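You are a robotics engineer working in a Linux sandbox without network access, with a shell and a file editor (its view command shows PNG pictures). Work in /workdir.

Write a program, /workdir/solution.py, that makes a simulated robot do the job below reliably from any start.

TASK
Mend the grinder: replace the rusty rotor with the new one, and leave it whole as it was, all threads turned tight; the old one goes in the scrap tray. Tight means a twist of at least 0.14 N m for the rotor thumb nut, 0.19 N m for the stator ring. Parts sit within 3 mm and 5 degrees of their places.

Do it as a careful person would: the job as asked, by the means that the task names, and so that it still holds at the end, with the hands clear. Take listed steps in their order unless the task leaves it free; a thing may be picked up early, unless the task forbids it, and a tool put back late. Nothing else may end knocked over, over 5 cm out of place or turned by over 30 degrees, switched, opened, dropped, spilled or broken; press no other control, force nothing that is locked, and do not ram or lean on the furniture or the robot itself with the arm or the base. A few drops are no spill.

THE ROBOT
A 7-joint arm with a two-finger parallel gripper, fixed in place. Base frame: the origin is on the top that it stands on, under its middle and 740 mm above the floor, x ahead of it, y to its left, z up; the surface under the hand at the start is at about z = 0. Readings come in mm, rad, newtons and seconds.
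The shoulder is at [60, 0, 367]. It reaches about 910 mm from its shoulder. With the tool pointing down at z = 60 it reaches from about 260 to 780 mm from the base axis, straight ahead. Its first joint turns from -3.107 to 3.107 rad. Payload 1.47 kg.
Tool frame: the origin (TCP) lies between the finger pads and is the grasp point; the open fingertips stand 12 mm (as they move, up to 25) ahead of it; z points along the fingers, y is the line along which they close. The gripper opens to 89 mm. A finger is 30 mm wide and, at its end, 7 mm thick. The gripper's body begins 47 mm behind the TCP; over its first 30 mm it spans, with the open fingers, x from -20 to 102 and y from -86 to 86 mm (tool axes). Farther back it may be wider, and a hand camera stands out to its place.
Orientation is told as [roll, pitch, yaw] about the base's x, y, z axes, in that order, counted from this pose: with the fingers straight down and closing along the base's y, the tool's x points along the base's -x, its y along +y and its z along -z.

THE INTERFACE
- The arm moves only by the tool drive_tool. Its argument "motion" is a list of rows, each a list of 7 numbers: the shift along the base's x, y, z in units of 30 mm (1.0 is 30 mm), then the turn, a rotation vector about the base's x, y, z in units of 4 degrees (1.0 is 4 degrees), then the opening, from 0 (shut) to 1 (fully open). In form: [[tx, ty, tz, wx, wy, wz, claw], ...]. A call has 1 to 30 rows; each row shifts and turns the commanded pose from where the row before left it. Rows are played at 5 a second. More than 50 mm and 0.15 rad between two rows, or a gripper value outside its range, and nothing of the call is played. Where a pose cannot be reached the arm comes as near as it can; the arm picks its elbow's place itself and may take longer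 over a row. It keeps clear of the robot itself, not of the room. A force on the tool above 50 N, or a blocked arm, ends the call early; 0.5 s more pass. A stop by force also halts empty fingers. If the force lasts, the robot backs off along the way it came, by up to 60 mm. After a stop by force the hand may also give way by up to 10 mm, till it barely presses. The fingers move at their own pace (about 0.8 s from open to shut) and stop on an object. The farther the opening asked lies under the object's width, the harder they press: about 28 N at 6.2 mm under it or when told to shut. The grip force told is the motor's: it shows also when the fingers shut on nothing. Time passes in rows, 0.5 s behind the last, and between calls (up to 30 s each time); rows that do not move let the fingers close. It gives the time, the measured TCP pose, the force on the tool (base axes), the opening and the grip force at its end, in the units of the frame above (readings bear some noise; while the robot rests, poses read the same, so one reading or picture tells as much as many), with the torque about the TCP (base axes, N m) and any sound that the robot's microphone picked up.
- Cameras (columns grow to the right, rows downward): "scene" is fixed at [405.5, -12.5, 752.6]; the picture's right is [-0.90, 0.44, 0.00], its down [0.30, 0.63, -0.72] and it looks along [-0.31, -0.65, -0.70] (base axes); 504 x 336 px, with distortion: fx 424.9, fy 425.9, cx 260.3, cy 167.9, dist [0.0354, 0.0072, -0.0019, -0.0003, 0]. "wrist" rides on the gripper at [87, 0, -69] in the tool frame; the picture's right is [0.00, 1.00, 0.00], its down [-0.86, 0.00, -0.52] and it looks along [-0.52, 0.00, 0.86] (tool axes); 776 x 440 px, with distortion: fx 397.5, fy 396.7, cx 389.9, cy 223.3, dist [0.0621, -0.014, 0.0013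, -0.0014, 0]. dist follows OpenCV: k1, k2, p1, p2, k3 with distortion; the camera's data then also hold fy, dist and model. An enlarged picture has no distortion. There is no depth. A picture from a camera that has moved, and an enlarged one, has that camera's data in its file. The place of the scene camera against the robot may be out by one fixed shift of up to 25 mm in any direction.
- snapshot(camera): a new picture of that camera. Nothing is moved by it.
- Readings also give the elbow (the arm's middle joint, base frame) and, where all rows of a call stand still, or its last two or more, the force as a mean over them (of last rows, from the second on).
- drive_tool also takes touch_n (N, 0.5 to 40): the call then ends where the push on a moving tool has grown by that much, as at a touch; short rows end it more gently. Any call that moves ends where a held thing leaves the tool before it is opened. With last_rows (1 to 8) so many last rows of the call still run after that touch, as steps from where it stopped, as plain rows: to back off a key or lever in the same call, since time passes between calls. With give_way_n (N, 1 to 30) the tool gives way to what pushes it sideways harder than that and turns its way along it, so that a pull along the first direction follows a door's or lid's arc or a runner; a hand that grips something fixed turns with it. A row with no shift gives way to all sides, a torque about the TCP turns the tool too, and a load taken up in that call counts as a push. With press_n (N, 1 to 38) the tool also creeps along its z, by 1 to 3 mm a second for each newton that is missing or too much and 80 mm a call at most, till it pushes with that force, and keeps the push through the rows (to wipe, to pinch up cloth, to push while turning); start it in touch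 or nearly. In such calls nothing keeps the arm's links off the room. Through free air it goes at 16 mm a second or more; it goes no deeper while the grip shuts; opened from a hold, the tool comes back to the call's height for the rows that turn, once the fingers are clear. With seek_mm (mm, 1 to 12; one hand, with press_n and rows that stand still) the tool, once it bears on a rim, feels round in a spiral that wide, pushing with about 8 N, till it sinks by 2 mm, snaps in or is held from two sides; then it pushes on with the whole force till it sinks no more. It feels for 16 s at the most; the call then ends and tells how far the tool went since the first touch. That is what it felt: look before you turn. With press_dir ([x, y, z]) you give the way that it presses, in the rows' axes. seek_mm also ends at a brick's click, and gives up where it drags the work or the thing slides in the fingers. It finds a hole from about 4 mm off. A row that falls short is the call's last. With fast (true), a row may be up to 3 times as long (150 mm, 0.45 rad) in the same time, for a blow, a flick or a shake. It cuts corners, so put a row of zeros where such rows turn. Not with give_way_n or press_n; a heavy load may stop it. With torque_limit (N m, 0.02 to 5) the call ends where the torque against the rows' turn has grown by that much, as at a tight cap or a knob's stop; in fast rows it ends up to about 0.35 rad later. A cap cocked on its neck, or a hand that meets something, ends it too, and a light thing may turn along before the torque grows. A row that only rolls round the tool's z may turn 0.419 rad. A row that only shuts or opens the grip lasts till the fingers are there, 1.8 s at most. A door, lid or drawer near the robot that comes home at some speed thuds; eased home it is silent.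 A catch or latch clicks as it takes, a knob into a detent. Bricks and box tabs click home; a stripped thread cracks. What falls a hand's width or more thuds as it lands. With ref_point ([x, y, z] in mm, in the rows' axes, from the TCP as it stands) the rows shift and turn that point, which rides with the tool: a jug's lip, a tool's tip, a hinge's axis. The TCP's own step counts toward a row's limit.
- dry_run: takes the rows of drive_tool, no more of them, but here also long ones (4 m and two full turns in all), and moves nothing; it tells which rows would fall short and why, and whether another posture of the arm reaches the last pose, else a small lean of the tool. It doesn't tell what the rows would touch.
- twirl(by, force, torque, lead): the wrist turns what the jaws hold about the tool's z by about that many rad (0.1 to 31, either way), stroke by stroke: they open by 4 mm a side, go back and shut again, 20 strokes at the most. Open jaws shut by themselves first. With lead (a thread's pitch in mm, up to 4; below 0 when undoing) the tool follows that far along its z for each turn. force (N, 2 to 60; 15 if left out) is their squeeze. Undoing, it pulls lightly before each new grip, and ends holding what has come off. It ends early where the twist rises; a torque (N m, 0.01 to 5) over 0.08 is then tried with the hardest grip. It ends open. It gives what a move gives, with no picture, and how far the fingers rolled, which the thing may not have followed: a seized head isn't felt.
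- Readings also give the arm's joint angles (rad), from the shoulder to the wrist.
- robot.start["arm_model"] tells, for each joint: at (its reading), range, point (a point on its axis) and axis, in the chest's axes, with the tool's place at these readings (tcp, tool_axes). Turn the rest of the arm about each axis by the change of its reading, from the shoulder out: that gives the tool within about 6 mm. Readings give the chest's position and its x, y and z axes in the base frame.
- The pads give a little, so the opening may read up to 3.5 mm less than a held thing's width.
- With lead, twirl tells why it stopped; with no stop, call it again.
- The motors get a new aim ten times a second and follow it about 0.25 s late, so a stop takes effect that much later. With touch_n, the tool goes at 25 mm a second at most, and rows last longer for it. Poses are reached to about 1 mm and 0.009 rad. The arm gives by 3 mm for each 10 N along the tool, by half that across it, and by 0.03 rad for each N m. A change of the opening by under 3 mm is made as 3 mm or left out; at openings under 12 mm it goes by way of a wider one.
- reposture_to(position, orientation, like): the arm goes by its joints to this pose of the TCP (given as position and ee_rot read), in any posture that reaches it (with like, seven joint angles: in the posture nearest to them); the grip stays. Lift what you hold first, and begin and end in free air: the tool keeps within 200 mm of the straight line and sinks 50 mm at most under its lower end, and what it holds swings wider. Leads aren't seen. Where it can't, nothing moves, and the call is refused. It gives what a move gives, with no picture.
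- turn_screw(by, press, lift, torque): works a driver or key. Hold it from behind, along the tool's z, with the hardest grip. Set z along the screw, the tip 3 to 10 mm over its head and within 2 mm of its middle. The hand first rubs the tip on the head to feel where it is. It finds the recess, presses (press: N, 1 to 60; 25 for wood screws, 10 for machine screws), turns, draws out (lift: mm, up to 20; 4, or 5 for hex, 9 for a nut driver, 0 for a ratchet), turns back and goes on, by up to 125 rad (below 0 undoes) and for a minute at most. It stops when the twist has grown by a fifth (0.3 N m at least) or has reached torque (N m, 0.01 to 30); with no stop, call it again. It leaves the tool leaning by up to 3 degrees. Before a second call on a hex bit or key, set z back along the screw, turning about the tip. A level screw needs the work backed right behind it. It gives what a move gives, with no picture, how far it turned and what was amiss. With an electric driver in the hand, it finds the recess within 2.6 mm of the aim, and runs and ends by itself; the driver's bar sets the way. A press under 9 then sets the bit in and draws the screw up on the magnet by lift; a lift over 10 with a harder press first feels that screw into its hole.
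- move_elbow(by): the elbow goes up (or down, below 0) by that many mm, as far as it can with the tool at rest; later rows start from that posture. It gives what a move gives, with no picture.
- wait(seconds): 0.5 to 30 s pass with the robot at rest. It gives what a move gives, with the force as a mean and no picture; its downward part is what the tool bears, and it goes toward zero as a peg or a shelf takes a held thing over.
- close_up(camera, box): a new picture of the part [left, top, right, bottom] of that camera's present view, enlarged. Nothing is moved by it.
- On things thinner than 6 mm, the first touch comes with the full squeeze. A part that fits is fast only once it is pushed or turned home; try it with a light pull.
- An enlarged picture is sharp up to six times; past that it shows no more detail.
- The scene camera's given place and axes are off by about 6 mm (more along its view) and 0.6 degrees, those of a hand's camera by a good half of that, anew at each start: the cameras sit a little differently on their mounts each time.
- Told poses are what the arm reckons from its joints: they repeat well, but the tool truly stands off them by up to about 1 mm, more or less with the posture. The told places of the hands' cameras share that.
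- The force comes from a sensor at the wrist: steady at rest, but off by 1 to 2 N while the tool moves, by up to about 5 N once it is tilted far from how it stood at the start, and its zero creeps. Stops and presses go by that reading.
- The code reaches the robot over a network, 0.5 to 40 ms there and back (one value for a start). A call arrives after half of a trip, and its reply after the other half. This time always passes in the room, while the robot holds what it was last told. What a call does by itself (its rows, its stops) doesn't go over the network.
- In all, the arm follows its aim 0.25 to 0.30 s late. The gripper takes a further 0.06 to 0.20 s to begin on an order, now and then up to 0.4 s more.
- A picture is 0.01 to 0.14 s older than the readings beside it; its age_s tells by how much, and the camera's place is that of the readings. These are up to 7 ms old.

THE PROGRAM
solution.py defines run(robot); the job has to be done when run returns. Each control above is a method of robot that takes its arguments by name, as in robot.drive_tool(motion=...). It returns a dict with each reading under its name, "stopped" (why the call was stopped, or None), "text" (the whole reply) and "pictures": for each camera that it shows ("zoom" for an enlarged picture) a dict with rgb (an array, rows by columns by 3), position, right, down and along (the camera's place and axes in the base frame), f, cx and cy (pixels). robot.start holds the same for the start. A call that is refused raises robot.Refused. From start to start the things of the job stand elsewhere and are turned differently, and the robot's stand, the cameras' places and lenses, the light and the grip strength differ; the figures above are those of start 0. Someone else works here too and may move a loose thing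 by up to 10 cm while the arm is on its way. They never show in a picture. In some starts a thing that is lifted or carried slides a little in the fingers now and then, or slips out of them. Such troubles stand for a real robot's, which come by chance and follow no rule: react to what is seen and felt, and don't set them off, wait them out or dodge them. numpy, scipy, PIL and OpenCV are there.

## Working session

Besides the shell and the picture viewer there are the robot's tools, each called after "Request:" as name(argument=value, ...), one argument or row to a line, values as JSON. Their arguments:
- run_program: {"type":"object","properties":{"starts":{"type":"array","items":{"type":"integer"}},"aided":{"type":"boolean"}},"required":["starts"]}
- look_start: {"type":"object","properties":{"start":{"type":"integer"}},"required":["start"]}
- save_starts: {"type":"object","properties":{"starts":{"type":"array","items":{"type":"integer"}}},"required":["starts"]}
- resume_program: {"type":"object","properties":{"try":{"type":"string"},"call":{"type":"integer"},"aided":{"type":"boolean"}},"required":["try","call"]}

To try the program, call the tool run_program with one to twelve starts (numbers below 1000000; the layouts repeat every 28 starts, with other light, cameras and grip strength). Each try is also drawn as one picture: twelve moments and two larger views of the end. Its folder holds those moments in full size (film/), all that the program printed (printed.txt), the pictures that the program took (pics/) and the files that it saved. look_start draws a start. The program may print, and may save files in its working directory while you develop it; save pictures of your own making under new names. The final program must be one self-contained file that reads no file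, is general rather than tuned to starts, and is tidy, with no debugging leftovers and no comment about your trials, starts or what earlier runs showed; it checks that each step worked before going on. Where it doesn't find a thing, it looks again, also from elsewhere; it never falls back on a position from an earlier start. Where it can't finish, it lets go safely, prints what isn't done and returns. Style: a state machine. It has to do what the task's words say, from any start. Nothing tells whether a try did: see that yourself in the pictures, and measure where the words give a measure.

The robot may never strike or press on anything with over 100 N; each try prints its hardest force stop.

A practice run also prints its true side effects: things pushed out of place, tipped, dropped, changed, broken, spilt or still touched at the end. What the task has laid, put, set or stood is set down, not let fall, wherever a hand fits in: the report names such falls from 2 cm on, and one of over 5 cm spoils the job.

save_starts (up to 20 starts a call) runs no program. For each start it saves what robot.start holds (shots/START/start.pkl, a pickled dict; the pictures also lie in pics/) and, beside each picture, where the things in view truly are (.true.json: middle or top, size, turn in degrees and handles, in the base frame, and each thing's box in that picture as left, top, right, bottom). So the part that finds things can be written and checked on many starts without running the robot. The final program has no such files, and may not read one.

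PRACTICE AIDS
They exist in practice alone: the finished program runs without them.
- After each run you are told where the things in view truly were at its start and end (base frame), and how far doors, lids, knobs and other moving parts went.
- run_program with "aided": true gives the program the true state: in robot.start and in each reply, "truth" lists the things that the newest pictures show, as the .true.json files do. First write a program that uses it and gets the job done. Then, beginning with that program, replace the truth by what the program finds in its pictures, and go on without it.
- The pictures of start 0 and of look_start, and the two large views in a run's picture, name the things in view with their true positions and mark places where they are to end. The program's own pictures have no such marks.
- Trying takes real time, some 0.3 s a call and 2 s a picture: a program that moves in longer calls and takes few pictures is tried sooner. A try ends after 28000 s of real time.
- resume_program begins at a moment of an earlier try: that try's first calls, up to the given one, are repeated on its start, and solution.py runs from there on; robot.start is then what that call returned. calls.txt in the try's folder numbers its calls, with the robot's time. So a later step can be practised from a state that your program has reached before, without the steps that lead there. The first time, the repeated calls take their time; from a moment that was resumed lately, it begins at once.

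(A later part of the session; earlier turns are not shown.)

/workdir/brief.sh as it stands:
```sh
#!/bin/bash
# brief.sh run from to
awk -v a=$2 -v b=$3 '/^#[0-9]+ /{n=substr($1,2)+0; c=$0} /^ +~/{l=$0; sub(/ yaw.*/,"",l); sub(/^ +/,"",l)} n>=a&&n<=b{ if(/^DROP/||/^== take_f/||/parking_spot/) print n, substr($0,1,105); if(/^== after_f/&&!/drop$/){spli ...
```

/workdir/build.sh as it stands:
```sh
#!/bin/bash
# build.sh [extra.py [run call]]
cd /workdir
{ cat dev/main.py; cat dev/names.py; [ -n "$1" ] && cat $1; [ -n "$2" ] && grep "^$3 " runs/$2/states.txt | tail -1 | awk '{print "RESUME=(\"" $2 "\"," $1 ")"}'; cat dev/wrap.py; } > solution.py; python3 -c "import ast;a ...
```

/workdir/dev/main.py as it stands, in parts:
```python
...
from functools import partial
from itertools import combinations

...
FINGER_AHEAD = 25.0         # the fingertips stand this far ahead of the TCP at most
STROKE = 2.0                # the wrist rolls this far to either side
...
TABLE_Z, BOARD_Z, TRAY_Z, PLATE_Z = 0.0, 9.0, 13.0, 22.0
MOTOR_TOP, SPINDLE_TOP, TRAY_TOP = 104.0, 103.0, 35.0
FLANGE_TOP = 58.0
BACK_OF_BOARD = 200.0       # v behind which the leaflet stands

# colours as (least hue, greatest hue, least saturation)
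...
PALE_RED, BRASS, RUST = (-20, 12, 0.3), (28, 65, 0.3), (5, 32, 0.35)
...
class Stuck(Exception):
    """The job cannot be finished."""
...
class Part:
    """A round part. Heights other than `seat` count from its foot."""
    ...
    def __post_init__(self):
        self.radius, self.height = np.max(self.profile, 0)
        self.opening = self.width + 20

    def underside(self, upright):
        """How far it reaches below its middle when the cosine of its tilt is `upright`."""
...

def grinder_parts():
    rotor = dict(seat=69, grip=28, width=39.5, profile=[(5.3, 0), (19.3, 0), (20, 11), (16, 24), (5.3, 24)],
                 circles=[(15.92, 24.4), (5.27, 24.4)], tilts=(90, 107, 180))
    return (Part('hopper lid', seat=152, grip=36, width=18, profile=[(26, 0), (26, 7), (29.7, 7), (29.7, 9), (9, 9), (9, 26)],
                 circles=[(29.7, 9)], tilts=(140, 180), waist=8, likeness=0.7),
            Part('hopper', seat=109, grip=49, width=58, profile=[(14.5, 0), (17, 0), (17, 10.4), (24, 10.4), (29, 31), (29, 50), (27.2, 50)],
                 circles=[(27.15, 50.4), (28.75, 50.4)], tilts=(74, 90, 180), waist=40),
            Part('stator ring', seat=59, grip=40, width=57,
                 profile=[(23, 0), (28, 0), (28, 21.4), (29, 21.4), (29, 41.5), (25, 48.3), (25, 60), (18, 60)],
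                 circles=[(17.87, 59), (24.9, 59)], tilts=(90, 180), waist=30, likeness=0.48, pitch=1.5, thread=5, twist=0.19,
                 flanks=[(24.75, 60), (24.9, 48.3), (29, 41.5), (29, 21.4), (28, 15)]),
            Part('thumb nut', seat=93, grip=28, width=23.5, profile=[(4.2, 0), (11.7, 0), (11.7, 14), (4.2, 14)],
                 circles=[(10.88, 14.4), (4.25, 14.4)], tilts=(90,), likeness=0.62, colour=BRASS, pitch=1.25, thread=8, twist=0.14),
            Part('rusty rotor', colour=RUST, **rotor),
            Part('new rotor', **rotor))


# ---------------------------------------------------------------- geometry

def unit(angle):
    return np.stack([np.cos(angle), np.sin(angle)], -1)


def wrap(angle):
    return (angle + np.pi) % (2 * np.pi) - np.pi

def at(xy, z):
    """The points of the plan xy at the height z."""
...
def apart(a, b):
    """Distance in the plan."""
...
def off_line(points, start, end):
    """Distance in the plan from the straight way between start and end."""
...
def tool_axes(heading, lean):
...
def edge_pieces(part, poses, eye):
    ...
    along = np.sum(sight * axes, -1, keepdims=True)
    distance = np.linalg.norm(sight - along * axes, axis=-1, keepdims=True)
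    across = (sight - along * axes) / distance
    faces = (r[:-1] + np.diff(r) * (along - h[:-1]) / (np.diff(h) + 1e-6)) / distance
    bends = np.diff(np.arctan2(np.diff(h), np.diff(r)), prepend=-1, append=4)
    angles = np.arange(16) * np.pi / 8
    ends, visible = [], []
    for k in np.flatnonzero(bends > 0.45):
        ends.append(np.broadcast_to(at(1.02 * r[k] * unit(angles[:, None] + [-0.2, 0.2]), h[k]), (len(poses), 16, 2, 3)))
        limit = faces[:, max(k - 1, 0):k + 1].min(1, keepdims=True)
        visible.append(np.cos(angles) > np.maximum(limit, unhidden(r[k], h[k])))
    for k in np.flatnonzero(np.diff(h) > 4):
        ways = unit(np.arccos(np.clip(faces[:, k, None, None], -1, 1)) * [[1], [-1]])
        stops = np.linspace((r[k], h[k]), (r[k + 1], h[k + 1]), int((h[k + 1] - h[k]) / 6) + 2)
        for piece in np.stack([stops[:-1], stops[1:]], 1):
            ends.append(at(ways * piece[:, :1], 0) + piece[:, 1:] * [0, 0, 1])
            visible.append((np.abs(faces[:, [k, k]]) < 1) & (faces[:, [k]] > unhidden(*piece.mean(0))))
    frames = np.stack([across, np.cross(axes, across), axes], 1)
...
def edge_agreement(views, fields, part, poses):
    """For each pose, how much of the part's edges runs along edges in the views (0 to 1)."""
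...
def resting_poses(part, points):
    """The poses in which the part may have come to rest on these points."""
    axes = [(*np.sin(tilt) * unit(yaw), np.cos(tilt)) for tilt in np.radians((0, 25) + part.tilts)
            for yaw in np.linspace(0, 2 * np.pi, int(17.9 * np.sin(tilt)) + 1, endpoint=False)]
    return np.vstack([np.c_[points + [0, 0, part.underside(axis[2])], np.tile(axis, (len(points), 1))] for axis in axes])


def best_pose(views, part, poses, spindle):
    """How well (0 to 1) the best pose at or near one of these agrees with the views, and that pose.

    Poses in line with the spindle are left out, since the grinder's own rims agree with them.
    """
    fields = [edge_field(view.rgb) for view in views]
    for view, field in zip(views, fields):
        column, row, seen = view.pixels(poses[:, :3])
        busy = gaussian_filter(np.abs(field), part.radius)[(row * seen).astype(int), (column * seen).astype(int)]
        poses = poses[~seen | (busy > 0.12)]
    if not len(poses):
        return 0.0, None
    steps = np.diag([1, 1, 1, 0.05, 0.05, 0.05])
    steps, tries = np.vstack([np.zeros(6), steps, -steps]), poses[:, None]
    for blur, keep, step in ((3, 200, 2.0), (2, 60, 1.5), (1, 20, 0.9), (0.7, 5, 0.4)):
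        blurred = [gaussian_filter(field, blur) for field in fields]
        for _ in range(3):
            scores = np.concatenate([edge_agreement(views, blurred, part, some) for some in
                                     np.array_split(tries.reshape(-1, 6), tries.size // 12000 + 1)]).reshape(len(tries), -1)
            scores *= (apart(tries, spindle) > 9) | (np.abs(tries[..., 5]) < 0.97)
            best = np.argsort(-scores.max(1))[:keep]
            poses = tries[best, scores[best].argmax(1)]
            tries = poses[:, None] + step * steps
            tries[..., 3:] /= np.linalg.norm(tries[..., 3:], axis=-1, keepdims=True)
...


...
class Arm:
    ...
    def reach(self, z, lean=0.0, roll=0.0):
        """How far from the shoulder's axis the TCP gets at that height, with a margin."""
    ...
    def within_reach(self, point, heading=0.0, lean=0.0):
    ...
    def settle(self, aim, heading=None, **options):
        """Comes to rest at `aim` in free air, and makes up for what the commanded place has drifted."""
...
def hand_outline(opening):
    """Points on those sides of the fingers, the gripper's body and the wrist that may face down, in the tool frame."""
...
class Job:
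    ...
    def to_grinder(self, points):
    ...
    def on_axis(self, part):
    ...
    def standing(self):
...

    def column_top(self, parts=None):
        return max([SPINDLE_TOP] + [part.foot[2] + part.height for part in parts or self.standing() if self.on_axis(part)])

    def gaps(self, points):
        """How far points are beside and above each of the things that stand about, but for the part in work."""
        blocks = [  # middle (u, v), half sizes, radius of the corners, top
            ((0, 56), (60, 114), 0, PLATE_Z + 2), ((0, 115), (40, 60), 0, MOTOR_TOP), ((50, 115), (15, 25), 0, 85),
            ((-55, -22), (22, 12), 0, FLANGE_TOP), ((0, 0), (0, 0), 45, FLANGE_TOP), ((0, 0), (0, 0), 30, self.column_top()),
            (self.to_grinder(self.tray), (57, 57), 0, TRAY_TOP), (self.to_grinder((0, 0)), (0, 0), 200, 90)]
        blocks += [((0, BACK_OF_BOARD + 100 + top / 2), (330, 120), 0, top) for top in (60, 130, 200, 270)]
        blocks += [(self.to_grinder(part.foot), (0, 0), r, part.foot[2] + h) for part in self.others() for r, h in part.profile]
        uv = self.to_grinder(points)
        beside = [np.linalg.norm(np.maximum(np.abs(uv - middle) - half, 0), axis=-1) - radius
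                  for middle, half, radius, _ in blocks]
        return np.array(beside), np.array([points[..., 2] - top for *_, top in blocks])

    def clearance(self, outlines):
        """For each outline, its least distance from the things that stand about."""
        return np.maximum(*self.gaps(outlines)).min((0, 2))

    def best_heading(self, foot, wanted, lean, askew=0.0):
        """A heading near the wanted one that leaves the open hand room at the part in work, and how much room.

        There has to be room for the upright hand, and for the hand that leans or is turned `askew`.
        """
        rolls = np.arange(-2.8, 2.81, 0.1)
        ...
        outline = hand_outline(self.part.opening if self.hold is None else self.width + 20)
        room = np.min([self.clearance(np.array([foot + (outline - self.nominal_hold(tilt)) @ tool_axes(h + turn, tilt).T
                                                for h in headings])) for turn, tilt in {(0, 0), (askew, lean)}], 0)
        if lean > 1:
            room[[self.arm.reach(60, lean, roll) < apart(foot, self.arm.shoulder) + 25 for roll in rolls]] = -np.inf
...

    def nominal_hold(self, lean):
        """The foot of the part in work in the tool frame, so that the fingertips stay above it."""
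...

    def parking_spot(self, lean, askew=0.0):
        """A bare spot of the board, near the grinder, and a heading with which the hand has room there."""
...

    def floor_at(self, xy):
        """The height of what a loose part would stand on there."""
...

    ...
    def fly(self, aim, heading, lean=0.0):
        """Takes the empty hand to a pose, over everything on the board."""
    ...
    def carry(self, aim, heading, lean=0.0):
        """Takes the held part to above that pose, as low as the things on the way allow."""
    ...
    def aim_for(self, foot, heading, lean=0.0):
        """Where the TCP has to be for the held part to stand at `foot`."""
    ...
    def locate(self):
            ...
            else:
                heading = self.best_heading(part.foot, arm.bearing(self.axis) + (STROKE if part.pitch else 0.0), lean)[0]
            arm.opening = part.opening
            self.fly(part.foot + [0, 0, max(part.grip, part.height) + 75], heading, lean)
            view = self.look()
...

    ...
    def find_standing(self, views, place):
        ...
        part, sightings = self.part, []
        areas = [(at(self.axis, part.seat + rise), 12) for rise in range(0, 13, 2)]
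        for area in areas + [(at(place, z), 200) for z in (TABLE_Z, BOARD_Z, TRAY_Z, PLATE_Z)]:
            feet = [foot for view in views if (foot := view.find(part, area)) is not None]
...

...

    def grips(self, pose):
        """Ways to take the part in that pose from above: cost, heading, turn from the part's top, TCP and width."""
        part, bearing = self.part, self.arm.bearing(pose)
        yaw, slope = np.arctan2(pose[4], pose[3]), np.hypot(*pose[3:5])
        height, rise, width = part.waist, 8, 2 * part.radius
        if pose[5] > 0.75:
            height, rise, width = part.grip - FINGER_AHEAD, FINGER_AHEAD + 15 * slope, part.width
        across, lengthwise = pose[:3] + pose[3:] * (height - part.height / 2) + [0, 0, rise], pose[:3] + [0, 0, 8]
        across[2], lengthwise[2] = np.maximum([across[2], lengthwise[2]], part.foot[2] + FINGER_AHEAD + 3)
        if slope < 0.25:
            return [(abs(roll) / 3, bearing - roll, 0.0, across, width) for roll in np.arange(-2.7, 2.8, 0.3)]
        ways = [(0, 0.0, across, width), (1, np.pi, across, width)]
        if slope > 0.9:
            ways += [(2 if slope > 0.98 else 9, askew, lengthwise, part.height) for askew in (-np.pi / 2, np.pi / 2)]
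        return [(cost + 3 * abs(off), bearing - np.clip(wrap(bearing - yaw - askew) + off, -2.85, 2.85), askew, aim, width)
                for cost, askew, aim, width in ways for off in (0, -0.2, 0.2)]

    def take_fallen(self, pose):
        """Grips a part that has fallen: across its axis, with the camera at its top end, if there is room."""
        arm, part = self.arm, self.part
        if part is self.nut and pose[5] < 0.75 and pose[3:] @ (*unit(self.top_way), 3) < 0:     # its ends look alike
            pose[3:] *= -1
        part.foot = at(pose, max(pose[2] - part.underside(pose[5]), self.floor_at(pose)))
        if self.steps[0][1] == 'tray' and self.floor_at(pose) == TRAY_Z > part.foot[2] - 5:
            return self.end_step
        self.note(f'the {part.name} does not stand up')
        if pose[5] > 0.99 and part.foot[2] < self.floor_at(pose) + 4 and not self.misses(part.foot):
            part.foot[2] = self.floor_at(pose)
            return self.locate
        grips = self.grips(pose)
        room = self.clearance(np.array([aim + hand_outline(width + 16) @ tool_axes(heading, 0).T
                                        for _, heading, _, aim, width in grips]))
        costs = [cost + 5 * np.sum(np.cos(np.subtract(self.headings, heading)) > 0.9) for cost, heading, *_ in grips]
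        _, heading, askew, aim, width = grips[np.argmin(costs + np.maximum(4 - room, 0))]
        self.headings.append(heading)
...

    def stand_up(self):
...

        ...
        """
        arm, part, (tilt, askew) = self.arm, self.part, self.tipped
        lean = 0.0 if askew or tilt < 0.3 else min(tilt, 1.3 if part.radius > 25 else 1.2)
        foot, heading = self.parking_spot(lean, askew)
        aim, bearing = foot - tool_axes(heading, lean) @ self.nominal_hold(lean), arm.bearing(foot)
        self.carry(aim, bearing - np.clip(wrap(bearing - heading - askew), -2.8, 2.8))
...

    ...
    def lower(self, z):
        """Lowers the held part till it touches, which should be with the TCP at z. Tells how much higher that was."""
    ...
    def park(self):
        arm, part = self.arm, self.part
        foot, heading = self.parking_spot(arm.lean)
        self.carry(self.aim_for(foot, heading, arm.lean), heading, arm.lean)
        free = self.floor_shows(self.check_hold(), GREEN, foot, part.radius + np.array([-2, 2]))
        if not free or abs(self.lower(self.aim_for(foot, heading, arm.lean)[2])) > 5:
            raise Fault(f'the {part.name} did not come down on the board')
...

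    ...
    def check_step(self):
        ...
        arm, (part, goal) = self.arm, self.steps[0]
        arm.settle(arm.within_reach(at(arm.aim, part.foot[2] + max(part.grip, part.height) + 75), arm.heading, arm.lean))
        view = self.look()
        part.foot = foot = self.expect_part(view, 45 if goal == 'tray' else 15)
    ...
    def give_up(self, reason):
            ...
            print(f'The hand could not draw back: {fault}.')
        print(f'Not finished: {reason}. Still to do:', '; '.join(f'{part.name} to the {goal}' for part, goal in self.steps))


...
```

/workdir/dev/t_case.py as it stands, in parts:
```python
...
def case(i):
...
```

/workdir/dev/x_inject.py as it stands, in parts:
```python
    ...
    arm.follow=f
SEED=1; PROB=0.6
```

```bash
cd /workdir && cp dev/main.py dev/main_v4.py && python3 - <<'E'
import re
s=open('dev/main.py').read()

# signed distances
old=s[s.index("        uv = self.to_grinder(points)\n        beside ="):s.index("    def clearance(self")]
new='''        uv = self.to_grinder(points)
        outside = np.array([np.abs(uv - middle) - half for middle, half, *_ in blocks])
        radii, tops = np.array([block[2:] for block in blocks]).T[..., None, None]
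        beside = np.linalg.norm(np.maximum(outside, 0), axis=-1) + np.minimum(outside.max(-1), 0) - radii
        return beside, points[..., 2] - tops

'''
s=s.replace(old,new)

s=s.replace('''        There has to be room for the upright hand, and for the hand that leans or is turned `askew`.
''','''        With `askew` there has to be room also for the hand turned by that much.
''')
s=s.replace('''        room = np.min([self.clearance(np.array([foot + (outline - self.nominal_hold(tilt)) @ tool_axes(h + turn, tilt).T
                                                for h in headings])) for turn, tilt in {(0, 0), (askew, lean)}], 0)
''','''        outline -= self.nominal_hold(lean)
        room = np.min([self.clearance(np.array([foot + outline @ tool_axes(h + turn, lean).T for h in headings]))
                       for turn in {0, askew}], 0)
''')

old=s[s.index("    def parking_spot(self"):s.index("    def floor_at(self")]
new='''    def parking_spot(self, leans, askew=0.0):
        """A bare spot of the board near the grinder, and a heading and a lean with which the hand has room there."""
        plan, bare = self.board
        inside = cv2.distanceTransform(bare.astype(np.uint8), cv2.DIST_L2, 5) * apart(plan[0, 0], plan[0, 1])
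        spots, inside = plan[::4, ::4].reshape(-1, 2), inside[::4, ::4].ravel()
        distance = apart(spots, self.arm.shoulder)
        others = np.min([apart(spots, part.foot) for part in self.standing()], 0)
        near, far = 390 if leans[0] < 1 else 490, self.arm.reach(220) - 10
        usable = (inside > self.part.radius + 5) & (others > 75) & (distance > near - 60) & (distance < far)
        cost = (apart(spots, self.axis) / 10 + np.maximum(50 - inside, 0) + np.maximum(105 - others, 0) / 2
                + np.maximum(near - distance, 0) / 5 + sum(40 * (apart(spots, tried) < 40) for tried in self.spots))
        for other in self.others():     # a part is better not carried over another one
            cost += 12 * (off_line(other.foot, self.axis, spots) < self.part.radius + other.radius + 10)
        for end in (self.tray, self.new_rotor.foot):
            cost += 12 * (off_line(spots, self.axis, end) < self.part.radius + self.new_rotor.radius + 10)
        wanted, best, best_cost = self.arm.heading - askew, None, np.inf
        for index, lean in product(np.flatnonzero(usable)[np.argsort(cost[usable])], leans):
            if cost[index] >= best_cost:
                break
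            foot = at(spots[index], BOARD_Z)
            heading, room = self.best_heading(foot, wanted, lean, askew)
            total = cost[index] + 3 * max(20 - room, 0) + 15 * abs(wanted - heading) + 200 * (leans[0] - lean)
            if room > 5 and total < best_cost:
                best, best_cost = (foot, heading, lean), total
        if best is None:
            raise Stuck('there is no room on the board')
        self.spots.append(best[0])
        return best

'''
s=s.replace(old,new)
s=s.replace("from itertools import combinations","from itertools import combinations, product")
s=s.replace('''        lean = 0.0 if askew or tilt < 0.3 else min(tilt, 1.3 if part.radius > 25 else 1.2)
        foot, heading = self.parking_spot(lean, askew)
''','''        leans = [0.0] if askew or tilt < 0.3 else np.minimum(tilt, [1.3 if part.radius > 25 else 1.2, 1.05])
        foot, heading, lean = self.parking_spot(leans, askew)
''')
s=s.replace('''        foot, heading = self.parking_spot(arm.lean)
        self.carry(self.aim_for(foot, heading, arm.lean), heading, arm.lean)
''','''        foot, heading, lean = self.parking_spot([arm.lean])
        self.carry(self.aim_for(foot, heading, lean), heading, lean)
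''')
s=s.replace("abs(self.lower(self.aim_for(foot, heading, arm.lean)[2])) > 5","abs(self.lower(self.aim_for(foot, heading, lean)[2])) > 5")

old=s[s.index("    def grips(self, pose):"):s.index("    def take_fallen(self")]
new='''    def grips(self, pose):
        """Ways to take the part in that pose from above: cost, heading, turn from the part's top, TCP and width."""
        part, bearing, upright = self.part, self.arm.bearing(pose), pose[5] > 0.75
        yaw, slope = np.arctan2(pose[4], pose[3]), np.hypot(*pose[3:5])
        height, rise, width = part.waist, 8, 2 * part.radius
        if upright:
            height, rise, width = part.grip - FINGER_AHEAD, FINGER_AHEAD + 15 * slope, part.width
        across = pose[:3] + pose[3:] * (height - part.height / 2) + [0, 0, rise], width
        lengthwise = pose[:3] + [0, 0, 8], part.height
        ways, leeway = [(0, 0.0, *across), (1, np.pi, *across)], 0.3
        if slope < 0.25:
            ways, leeway = ways[:1], np.pi
        elif upright:
            ways, leeway = ways + [(1, side * np.pi / 2, *across) for side in (-1, 1)], np.pi / 4
        elif slope > 0.9:
            ways += [(2 if slope > 0.98 else 9, side * np.pi / 2, *lengthwise) for side in (-1, 1)]
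        top = pose[2] + part.underside(-pose[5])
        for (cost, askew, middle, width), roll in product(ways, np.linspace(-2.85, 2.85, 58)):
            heading, z = bearing - roll, max(middle[2], part.foot[2] + FINGER_AHEAD + 3)
            off = abs(wrap(heading - yaw - askew))
            for shift, lift in product((0, -7, 7, -14, 14), (0, 6, 13)) if off < leeway else ():
                aim = at(middle[:2] + shift * unit(heading), z + lift)
                between = abs((aim - pose[:3])[:2] @ unit(heading)) < 16 and aim[2] - FINGER_AHEAD < top - 7
                if between or shift == lift == 0:
                    yield cost + 4 * slope * off + abs(roll) / 6 + (abs(shift) + lift) / 3, heading, askew, aim, width

'''
s=s.replace(old,new)
s=s.replace("        grips = self.grips(pose)\n","        grips = list(self.grips(pose))\n")
s=s.replace("grips[np.argmin(costs + np.maximum(4 - room, 0))]","grips[np.argmin(costs + np.maximum(4 - room, 0) + 20 * (room < 0))]")
open('dev/main.py','w').write(s)
E
cat dev/t_all.py; ./brief.sh 036_start24 0 3000 | cut -c1-170 | head -30; grep -n "best_pose" runs/036_start24/log.txt | grep nut | cut -c1-130 | head -30
```

```text
exec(open('/workdir/dev/t_case.py').read())
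from multiprocessing import Pool
def one(i):
    c,vs,job,part=case(i); mid=np.mean([v.meet(np.array([[0,0,1.]]),30)[0] for v in vs],0)
    out='%2d %-11s d%3.0f tilt %3.0f'%(i,part.name,apart(mid,c['truth'][0]),c['truth'][1])
    for pts in job.resting_places(mid,170):
        t=time.time(); s,pose=best_pose(vs,part,resting_poses(part,pts),job.axis)
        if pose is not None: out+=' | %.2f err %5.1f tilt %3.0f ax %3.0f z %3.0f %.0fs'%(s,np.linalg.norm(pose[:3]-c['truth'][0]),np.degrees(np.arccos(pose[5])),apart(pose,job.axis),pose[2],time.time()-t)
    return out
if __name__=='__main__':
    with Pool(2) as p:
        for r in p.imap(one,[0,2,4,5,6,7,9,27,28,30,32,34,36,38,46,50,58,59,82,83,84,108,109,110,111,112,113,114]): print(r,flush=True)
35    . parking_spot 0.00 -> ([406.78, -462.18, 9.0], -1.13) 
52    . parking_spot 0.00 -> ([118.78, -574.18, 9.0], -1.27) 
56 DROP hopper from [-77.  40.] 132 to [-123.   24.] 36.0 tilt 74
78 == take_fallen [hopper] [183.34, -604.98, 35.29, -0.52, -0.8, 0.29]
85    . parking_spot 1.28 0.00 -> ([406.78, -350.18, 9.0], -2.19) 
112    . parking_spot 0.00 -> ([70.78, -574.18, 9.0], -1.15) 
148    . parking_spot 0.00 -> ([198.78, -670.18, 9.0], 0.83) 
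206    . parking_spot 0.00 -> ([406.78, -350.18, 9.0], 0.81) 
210 DROP thumb nut from [63.  3.] 78 to [96.  7.] 16.0 tilt 180
230    . parking_spot 0.00 -> ([406.78, -302.18, 9.0], 0.28) 
282 [thumb nut] the fingers missed the thumb nut @ [406.2, -301.8, 36.8] ~ rotor thumb nut [458.0, -276.0, 16.0] tilt 180
309 [thumb nut] the thumb nut is upside down and slides over its thread @ [287.1, -534.0, 120.7] ~ rotor thumb nut [286.0, -534.0, 100.0] tilt 180
311    . parking_spot 1.20 0.00 -> ([470.78, -270.18, 9.0], 1.42) 
413 [thumb nut] the thumb nut is not where it was left @ #413 snapshot wrist ] ~ rotor thumb nut [471.0, -267.0, 21.0] tilt 90
605:   . best_pose thumb nut 96336 (0.61, [472.18, -266.68, 18.3, -0.14, -0.99, -0.08]) 2.3s
606:   . best_pose thumb nut 0 (0.00, None) 0.1s
620:   . best_pose thumb nut 1324 (0.60, [472.08, -266.68, 20.18, 0.14, 0.99, 0.05]) 0.9s
635:   . best_pose thumb nut 93771 (0.62, [472.45, -267.59, 17.8, 0.15, 0.99, 0.0]) 2.4s
636:   . best_pose thumb nut 0 (0.00, None) 0.1s
651:   . best_pose thumb nut 1324 (0.59, [471.55, -267.59, 19.8, -0.13, -0.99, 0.0]) 0.9s
666:   . best_pose thumb nut 73656 (0.37, [239.27, -581.16, 27.3, 0.73, 0.68, -0.04]) 3.1s
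667:   . best_pose thumb nut 36126 (0.36, [277.77, -538.76, 80.69, 0.5, 0.2, 0.84]) 2.7s
683:   . best_pose thumb nut 68094 (0.40, [50.5, -641.44, 24.4, 0.7, -0.63, -0.35]) 3.9s
684:   . best_pose thumb nut 36126 (0.37, [285.0, -529.54, 85.79, -0.23, -0.43, 0.87]) 2.6s
698:   . best_pose thumb nut 85401 (0.59, [99.72, -836.32, 16.7, -0.7, 0.71, -0.07]) 4.1s
699:   . best_pose thumb nut 0 (0.00, None) 0.1s
713:   . best_pose thumb nut 1324 (0.47, [101.72, -836.72, 14.7, -0.69, 0.72, 0.03]) 0.9s
755:   . best_pose thumb nut 96093 (0.60, [472.1, -267.11, 18.3, -0.12, -0.99, -0.05]) 2.3s
756:   . best_pose thumb nut 0 (0.00, None) 0.1s
770:   . best_pose thumb nut 1324 (0.59, [472.1, -267.11, 20.3, -0.12, -0.99, -0.05]) 0.9s
785:   . best_pose thumb nut 93771 (0.63, [472.05, -267.49, 17.3, 0.1, 0.99, 0.0]) 2.4s
786:   . best_pose thumb nut 0 (0.00, None) 0.1s
800:   . best_pose thumb nut 1324 (0.61, [471.65, -267.39, 20.3, 0.13, 0.99, 0.01]) 0.9s
815:   . best_pose thumb nut 73656 (0.37, [237.77, -583.96, 20.7, 0.89, -0.38, -0.26]) 3.5s
816:   . best_pose thumb nut 36126 (0.37, [277.77, -539.66, 80.89, 0.51, 0.26, 0.82]) 3.2s
831:   . best_pose thumb nut 68094 (0.41, [254.1, -577.54, 35.3, -0.88, 0.46, 0.08]) 4.6s
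832:   . best_pose thumb nut 36126 (0.36, [290.5, -506.04, 67.1, -0.13, 0.99, 0.11]) 3.2s
846:   . best_pose thumb nut 85401 (0.58, [99.72, -836.32, 15.7, 0.74, -0.67, 0.07]) 4.3s
847:   . best_pose thumb nut 0 (0.00, None) 0.1s
862:   . best_pose thumb nut 1324 (0.46, [101.72, -837.22, 15.22, 0.69, -0.73, 0.0]) 1.0s
879:   . best_pose thumb nut 96093 (0.60, [472.1, -267.11, 18.3, 0.1, 0.99, 0.04]) 2.2s
880:   . best_pose thumb nut 0 (0.00, None) 0.1s
893:   . best_pose thumb nut 1324 (0.60, [471.7, -267.21, 20.4, -0.12, -0.99, -0.02]) 0.9s
908:   . best_pose thumb nut 93771 (0.62, [471.55, -267.49, 17.6, 0.15, 0.99, 0.0]) 3.3s
```

```bash
cd /workdir && python3 - <<'E'
s=open('dev/main.py').read()
old=s[s.index("def grinder_parts():"):s.index("# ---------------------------------------------------------------- geometry")]
new='''def grinder_parts():
    """The parts from the top down, and the new rotor."""
    rotor = dict(seat=69, grip=28, width=39.5, tilts=(90, 107, 180),
                 profile=[(5.3, 0), (19.3, 0), (20, 11), (16, 24), (5.3, 24)],
                 circles=[(15.92, 24.4), (5.27, 24.4)])
    return (Part('hopper lid', seat=152, grip=36, width=18, tilts=(140, 180), waist=8, likeness=0.7,
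                 profile=[(26, 0), (26, 7), (29.7, 7), (29.7, 9), (9, 9), (9, 26)],
                 circles=[(29.7, 9)]),
            Part('hopper', seat=109, grip=49, width=58, tilts=(74, 90, 180), waist=40,
                 profile=[(14.5, 0), (17, 0), (17, 10.4), (24, 10.4), (29, 31), (29, 50), (27.2, 50)],
                 circles=[(27.15, 50.4), (28.75, 50.4)]),
            Part('stator ring', seat=59, grip=40, width=57, tilts=(90, 180), waist=30, likeness=0.48,
                 profile=[(23, 0), (28, 0), (28, 21.4), (29, 21.4), (29, 41.5), (25, 48.3), (25, 60), (18, 60)],
                 circles=[(17.87, 59), (24.9, 59)],
                 flanks=[(24.75, 60), (24.9, 48.3), (29, 41.5), (29, 21.4), (28, 15)],
                 pitch=1.5, thread=5, twist=0.19),
            Part('thumb nut', seat=93, grip=28, width=23.5, tilts=(90,), likeness=0.54, colour=BRASS,
                 profile=[(4.2, 0), (11.7, 0), (11.7, 14), (4.2, 14)],
                 circles=[(10.88, 14.4), (4.25, 14.4)],
                 pitch=1.25, thread=8, twist=0.14),
            Part('rusty rotor', colour=RUST, **rotor),
            Part('new rotor', **rotor))


'''
s=s.replace(old,new)
open('dev/main.py','w').write(s)
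E
awk 'length>120{print NR": "length}' dev/main.py | tr '\n' ' '; sed -i 's/SEED=1; PROB=0.6/SEED=2; PROB=0.5/' dev/x_inject.py; ./build.sh dev/x_inject.py; cat dev/names.py
cat > /tmp/dbg2.py <<'E'
exec(open('dev/t_case.py').read())
class A(Arm):
    def __init__(s): pass
c,vs,job,part=case(1)
job.arm=A(); job.arm.shoulder=c['state']['arm']['shoulder']; job.arm.heading=0; job.width=57; job.hold=np.zeros(3); job.spots=[]
for k in range(5):
    t=time.time(); f,h,l=job.parking_spot([1.3,1.05]); print(job.to_grinder(f).round(),round(apart(f,job.arm.shoulder)),round(job.arm.bearing(f)-h,2),l,round(time.time()-t,1))
c,vs,job,part=case(40)
job.arm=A(); job.arm.shoulder=c['state']['arm']['shoulder']; job.arm.heading=0; job.headings=[]
print(c['truth'],job.to_grinder(c['truth'][0]))
for yaw in np.arange(0,3.2,.4):
    pose=np.r_[c['truth'][0],unit(yaw),0]; part.foot=at(pose,9); t=time.time()
    grips=list(job.grips(pose))
    room = job.clearance(np.array([aim + hand_outline(width + 16) @ tool_axes(heading, 0).T for _, heading, _, aim, width in grips]))
    costs=np.array([g[0] for g in grips]); k=np.argmin(costs + np.maximum(4 - room, 0) + 20 * (room < 0))
    g=grips[k]; print(round(yaw,1),len(grips),'cost %.1f room %.1f askew %.1f'%(g[0],room[k],g[2]),(g[3]-pose[:3]).round(),g[4],round(time.time()-t,2))
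E
python3 /tmp/dbg2.py
```

```text
319: 121 351: 121 372: 124 612: 123 618: 125 621: 128 923: 121 1225: 121 1284: 124 STATES='find_grinder calibrate_camera survey look_at_tray locate search take_fallen stand_up grasp unscrew lift park scrap install screw_on tighten check_step finish after_fault recover give_up'
TRACED='expect_part find_standing measure find_tray update_axis parking_spot lower check_hold comes_free floor_shows'
[-104.  -56.] 591 -1.5 1.3 0.5
[-104.  -56.] 591 -1.5 1.3 0.7
[-152.  -56.] 570 -1.2 1.05 0.6
[-136.   -8.] 533 -1.6 1.05 0.6
[-104.  -56.] 591 -1.5 1.3 0.6
([309.0, -398.0, 21.0], 90.0, '-120.0') [77.0025241  21.42854599]
0.0 324 cost 5.3 room 6.0 askew 1.6 [ 1.  7. 16.] 14.0 0.23
0.4 264 cost 7.7 room 5.0 askew 1.6 [-1.  7. 22.] 14.0 0.13
0.8 279 cost 3.6 room 1.1 askew 0.0 [ 8. 11. 16.] 23.4 0.14
1.2 324 cost 1.4 room 5.0 askew 0.0 [ 3.  7. 16.] 23.4 0.17
1.6 324 cost 1.1 room 5.5 askew 0.0 [-0.  7. 16.] 23.4 0.17
2.0 276 cost 3.5 room 4.0 askew 0.0 [-3.  6. 22.] 23.4 0.14
2.4 288 cost 7.8 room 4.5 askew -1.6 [ 7. 12. 16.] 14.0 0.14
2.8 324 cost 5.2 room 3.9 askew -1.6 [ 2.  7. 16.] 14.0 0.17
```

```bash
cd /workdir && python3 - <<'E'
s=open('dev/main.py').read()
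def rep(a,b):
    global s
    assert s.count(a)==1,a
    s=s.replace(a,b)
rep('''        ends.append(np.broadcast_to(at(1.02 * r[k] * unit(angles[:, None] + [-0.2, 0.2]), h[k]), (len(poses), 16, 2, 3)))
''','''        rim = at(1.02 * r[k] * unit(angles[:, None] + [-0.2, 0.2]), h[k])
        ends.append(np.broadcast_to(rim, (len(poses), *rim.shape)))
''')
rep('''    return np.vstack([np.c_[points + [0, 0, part.underside(axis[2])], np.tile(axis, (len(points), 1))] for axis in axes])
''','''    return np.vstack([np.c_[points + [0, 0, part.underside(axis[2])], np.tile(axis, (len(points), 1))]
                      for axis in axes])
''')
rep('''            scores = np.concatenate([edge_agreement(views, blurred, part, some) for some in
                                     np.array_split(tries.reshape(-1, 6), tries.size // 12000 + 1)]).reshape(len(tries), -1)
''','''            batches = np.array_split(tries.reshape(-1, 6), tries.size // 12000 + 1)
            scores = np.hstack([edge_agreement(views, blurred, part, some) for some in batches]).reshape(len(tries), -1)
''')
rep('''    def column_top(self, parts=None):
        return max([SPINDLE_TOP] + [part.foot[2] + part.height for part in parts or self.standing() if self.on_axis(part)])
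''','''    def column_top(self, parts=None):
        """The top of the spindle and of these parts on it; of all standing parts, if none are given."""
        tops = [part.foot[2] + part.height for part in parts or self.standing() if self.on_axis(part)]
        return max([SPINDLE_TOP] + tops)
''')
old=s[s.index("        blocks = [  # middle (u, v)"):s.index("        uv = self.to_grinder(points)\n        outside")]
new='''        blocks = [  # middle (u, v), half sizes, radius of the corners, top
            ((0, 56), (60, 114), 0, PLATE_Z + 2),
            ((0, 115), (40, 60), 0, MOTOR_TOP),
            ((50, 115), (15, 25), 0, SWITCH_TOP),
            ((-55, -22), (22, 12), 0, FLANGE_TOP),
            ((0, 0), (0, 0), 45, FLANGE_TOP),
            ((0, 0), (0, 0), 30, self.column_top()),
            (self.to_grinder(self.tray), (57, 57), 0, TRAY_TOP),
            (self.to_grinder((0, 0)), (0, 0), 200, ROBOT_FOOT_TOP)]
        blocks += [((0, BACK_OF_BOARD + 100 + top / 2), (330, 120), 0, top) for top in LEAFLET_STEPS]
        blocks += [(self.to_grinder(part.foot), (0, 0), r, part.foot[2] + h)
                   for part in self.others() for r, h in part.profile]
'''
rep(old,new)
rep('''MOTOR_TOP, SPINDLE_TOP, TRAY_TOP = 104.0, 103.0, 35.0
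FLANGE_TOP = 58.0
BACK_OF_BOARD = 200.0       # v behind which the leaflet stands
''','''MOTOR_TOP, SWITCH_TOP, SPINDLE_TOP, FLANGE_TOP = 104.0, 85.0, 103.0, 58.0
TRAY_TOP, ROBOT_FOOT_TOP = 35.0, 90.0
BACK_OF_BOARD = 200.0       # v behind which the leaflet stands
LEAFLET_STEPS = (60.0, 130.0, 200.0, 270.0)     # it leans back, so its room is kept free in steps of these heights
''')
rep('''        areas = [(at(self.axis, part.seat + rise), 12) for rise in range(0, 13, 2)]
''','''        areas = [(at(self.axis, part.seat + rise), 12) for rise in range(0, 13, 2)]
''')
rep('''        arm.settle(arm.within_reach(at(arm.aim, part.foot[2] + max(part.grip, part.height) + 75), arm.heading, arm.lean))
''','''        above = at(arm.aim, part.foot[2] + part.viewed_from)
        arm.settle(arm.within_reach(above, arm.heading, arm.lean))
''')
rep("self.fly(part.foot + [0, 0, max(part.grip, part.height) + 75], heading, lean)","self.fly(part.foot + [0, 0, part.viewed_from], heading, lean)")
rep('''        self.opening = self.width + 20
''','''        self.opening = self.width + 20
        self.viewed_from = max(self.grip, self.height) + 75
''')
rep('''        print(f'Not finished: {reason}. Still to do:', '; '.join(f'{part.name} to the {goal}' for part, goal in self.steps))
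''','''        left = '; '.join(f'{part.name} to the {goal}' for part, goal in self.steps)
        print(f'Not finished: {reason}. Still to do: {left}.')
''')
rep('''                heading = self.best_heading(part.foot, arm.bearing(self.axis) + (STROKE if part.pitch else 0.0), lean)[0]
''','''                wanted = arm.bearing(self.axis) + (STROKE if part.pitch else 0.0)
                heading = self.best_heading(part.foot, wanted, lean)[0]
''')
open('dev/main.py','w').write(s)
E
awk 'length>120{print NR": "length}' dev/main.py | tr '\n' ' '; ./build.sh dev/x_inject.py; python3 /tmp/dbg2.py | head -3
```

```text
[-104.  -56.] 591 -1.5 1.3 0.5
[-104.  -56.] 591 -1.5 1.3 0.7
[-152.  -56.] 570 -1.2 1.05 0.7
```

Request:
run_program(
  starts=[23,24,25,27,12],
  aided=true,
)

```text
start 23: the program ran to its end; ended at 670 s after 422 calls; force stops 0; side effects: none; picture: runs/037_start23/film.png
truly, at the start (base frame, mm): new rotor middle [563.0, 103.0, 21.0], turned 72.0 degrees; grinder hopper middle [640.0, -103.0, 134.0], turned 135.0 degrees; hopper lid middle [640.0, -103.0, 165.0], turned 135.0 degrees; stator ring middle [640.0, -103.0, 89.0], turned 135.0 degrees; scrap top [813.0, -311.0, 13.0], turned 135.0 degrees; grinder leaflet middle [356.0, -373.0, 133.0], turned 155.0 degrees; colloid grinder middle [605.0, -148.0, 56.0], turned 135.0 degrees
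truly, at the end (base frame, mm): grinder hopper middle [641.0, -103.0, 134.0], turned -90.0 degrees; hopper lid middle [641.0, -104.0, 165.0], turned 136.0 degrees; stator ring middle [640.0, -103.0, 89.0], turned -163.0 degrees; rusty rotor middle [803.0, -308.0, 25.0], turned 123.0 degrees; scrap top [813.0, -311.0, 13.0], turned 135.0 degrees; colloid grinder middle [605.0, -148.0, 56.0], turned 135.0 degrees; grinder kit board middle [608.0, -134.0, 5.0], turned 135.0 degrees; scrap tray middle [813.0, -311.0, 22.0], turned 135.0 degrees
The grinder is whole and tight with its new rotor; the rusty one lies in the scrap tray.
t 670

start 24: the program ran to its end; ended at 961 s after 606 calls; force stops 0; side effects: none; picture: runs/037_start24/film.png
truly, at the start (base frame, mm): new rotor middle [305.0, -393.0, 21.0], turned -142.0 degrees; grinder hopper middle [286.0, -534.0, 134.0], turned 45.0 degrees; hopper lid middle [286.0, -534.0, 165.0], turned 45.0 degrees; stator ring middle [286.0, -534.0, 89.0], turned 45.0 degrees; scrap top [78.0, -707.0, 13.0], turned 45.0 degrees; grinder leaflet middle [68.0, -313.0, 133.0], turned 46.0 degrees; colloid grinder middle [241.0, -499.0, 56.0], turned 45.0 degrees; scrap tray middle [78.0, -707.0, 22.0], turned 45.0 degrees; grinder kit board middle [254.0, -502.0, 5.0], turned 45.0 degrees
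truly, at the end (base frame, mm): grinder hopper middle [287.0, -534.0, 134.0], turned 45.0 degrees; hopper lid middle [287.0, -534.0, 165.0], turned 46.0 degrees; stator ring middle [286.0, -534.0, 89.0], turned -65.0 degrees; rusty rotor middle [78.0, -707.0, 25.0], turned 150.0 degrees; scrap top [78.0, -707.0, 13.0], turned 45.0 degrees; colloid grinder middle [241.0, -499.0, 56.0], turned 45.0 degrees; grinder kit board middle [255.0, -502.0, 5.0], turned 45.0 degrees; grinder leaflet middle [61.0, -300.0, 133.0], turned 47.0 degrees; scrap tray middle [78.0, -707.0, 22.0], turned 45.0 degrees
The grinder is whole and tight with its new rotor; the rusty one lies in the scrap tray.
t 962

start 25: the program ran to its end; ended at 1565 s after 835 calls; force stops 0; side effects: none; picture: runs/037_start25/film.png
truly, at the start (base frame, mm): new rotor middle [483.0, 537.0, 21.0], turned 5.0 degrees; grinder hopper middle [530.0, 375.0, 134.0], turned 90.0 degrees; hopper lid middle [530.0, 375.0, 165.0], turned 90.0 degrees; stator ring middle [530.0, 375.0, 89.0], turned 90.0 degrees; scrap top [505.0, 105.0, 13.0], turned 90.0 degrees; colloid grinder middle [473.0, 368.0, 56.0], turned 90.0 degrees; grinder kit board middle [485.0, 375.0, 5.0], turned 90.0 degrees; grinder leaflet middle [185.0, 413.0, 133.0], turned 83.0 degrees; scrap tray middle [505.0, 105.0, 22.0], turned 90.0 degrees
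truly, at the end (base frame, mm): new rotor middle [530.0, 375.0, 81.0], turned -58.0 degrees; grinder hopper middle [554.0, 240.0, 34.0], turned -102.0 degrees; hopper lid middle [395.0, 207.0, 22.0], turned 171.0 degrees; rotor thumb nut middle [431.0, 36.0, 21.0], turned 137.0 degrees; stator ring middle [554.0, 479.0, 39.0], turned 145.0 degrees; rusty rotor middle [504.0, 104.0, 25.0], turned -175.0 degrees; scrap top [505.0, 105.0, 13.0], turned 90.0 degrees; scrap tray middle [505.0, 105.0, 22.0], turned 90.0 degrees; colloid grinder middle [473.0, 368.0, 56.0], turned 90.0 degrees
Not finished: the thumb nut does not stand up. Still to do: thumb nut to the grinder; stator ring to the grinder; hopper to the grinder; hopper lid to the grinder.
t 1565 hopper lid#65:the fingers met something on their way round ; hopper lid#92:the fingers met something on their way round ; thumb nut#614:the thumb nut is upside down and slides over ; thumb nut#650:sto

start 27: the program ran to its end; ended at 609 s after 305 calls; force stops 0; side effects: none; picture: runs/037_start27/film.png
truly, at the start (base frame, mm): new rotor middle [364.0, -327.0, 21.0], turned 164.0 degrees; grinder hopper middle [330.0, -475.0, 134.0], turned 90.0 degrees; hopper lid middle [330.0, -475.0, 165.0], turned 90.0 degrees; stator ring middle [330.0, -475.0, 89.0], turned 90.0 degrees; scrap top [305.0, -745.0, 13.0], turned 90.0 degrees; colloid grinder middle [273.0, -482.0, 56.0], turned 90.0 degrees; grinder leaflet middle [-31.0, -464.0, 133.0], turned 74.0 degrees; grinder kit board middle [285.0, -475.0, 5.0], turned 90.0 degrees
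truly, at the end (base frame, mm): new rotor middle [364.0, -327.0, 21.0], turned 164.0 degrees; grinder hopper middle [242.0, -355.0, 34.0], turned 85.0 degrees; hopper lid middle [258.0, -595.0, 22.0], turned 90.0 degrees; rotor thumb nut middle [330.0, -475.0, 100.0], turned 90.0 degrees; stator ring middle [406.0, -638.0, 39.0], turned -67.0 degrees; rusty rotor middle [330.0, -475.0, 81.0], turned 90.0 degrees; scrap top [303.0, -754.0, 13.0], turned 86.0 degrees; colloid grinder middle [273.0, -482.0, 56.0], turned 90.0 degrees; scrap tray middle [303.0, -754.0, 22.0], turned 86.0 degrees; grinder kit board middle [285.0, -475.0, 5.0], turned 90.0 degrees
Not finished: a pose is out of reach. Still to do: stator ring to the board; thumb nut to the board; rusty rotor to the tray; new rotor to the grinder; thumb nut to the grinder; stator ring to the grinder; hopper to the grinder; hopper lid to the grinder.
t 609 stator ring#174:a pose is out of reach; stator ring#200:a pose is out of reach; stator ring#226:a pose is out of reach; stator ring#254:a pose is out of reach; stator ring#279:a pose is out of reach;

start 12: the program ran to its end; ended at 1432 s after 787 calls; force stops 0; side effects: none; picture: runs/037_start12/film.png
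truly, at the start (base frame, mm): new rotor middle [484.0, 527.0, 21.0], turned 109.0 degrees; grinder hopper middle [580.0, 425.0, 134.0], turned 90.0 degrees; hopper lid middle [580.0, 425.0, 165.0], turned 90.0 degrees; stator ring middle [580.0, 425.0, 89.0], turned 90.0 degrees; scrap top [555.0, 155.0, 13.0], turned 90.0 degrees; grinder leaflet middle [205.0, 367.0, 133.0], turned 92.0 degrees
truly, at the end (base frame, mm): grinder hopper middle [579.0, 426.0, 134.0], turned -135.0 degrees; hopper lid middle [579.0, 427.0, 165.0], turned 91.0 degrees; stator ring middle [580.0, 425.0, 89.0], turned 48.0 degrees; rusty rotor middle [557.0, 156.0, 25.0], turned 97.0 degrees; scrap top [557.0, 156.0, 13.0], turned 90.0 degrees; colloid grinder middle [523.0, 418.0, 56.0], turned 90.0 degrees; grinder kit board middle [535.0, 425.0, 5.0], turned 90.0 degrees; scrap tray middle [557.0, 156.0, 22.0], turned 90.0 degrees; grinder leaflet middle [205.0, 367.0, 133.0], turned 92.0 degrees
The grinder is whole and tight with its new rotor; the rusty one lies in the scrap tray.
t 1432 thumb nut#469:stopped in row 23: the held thing left the to; thumb nut#496:the thumb nut is upside down and slides over ; hopper#703:stopped in row 4: the arm was blocked; the co
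```

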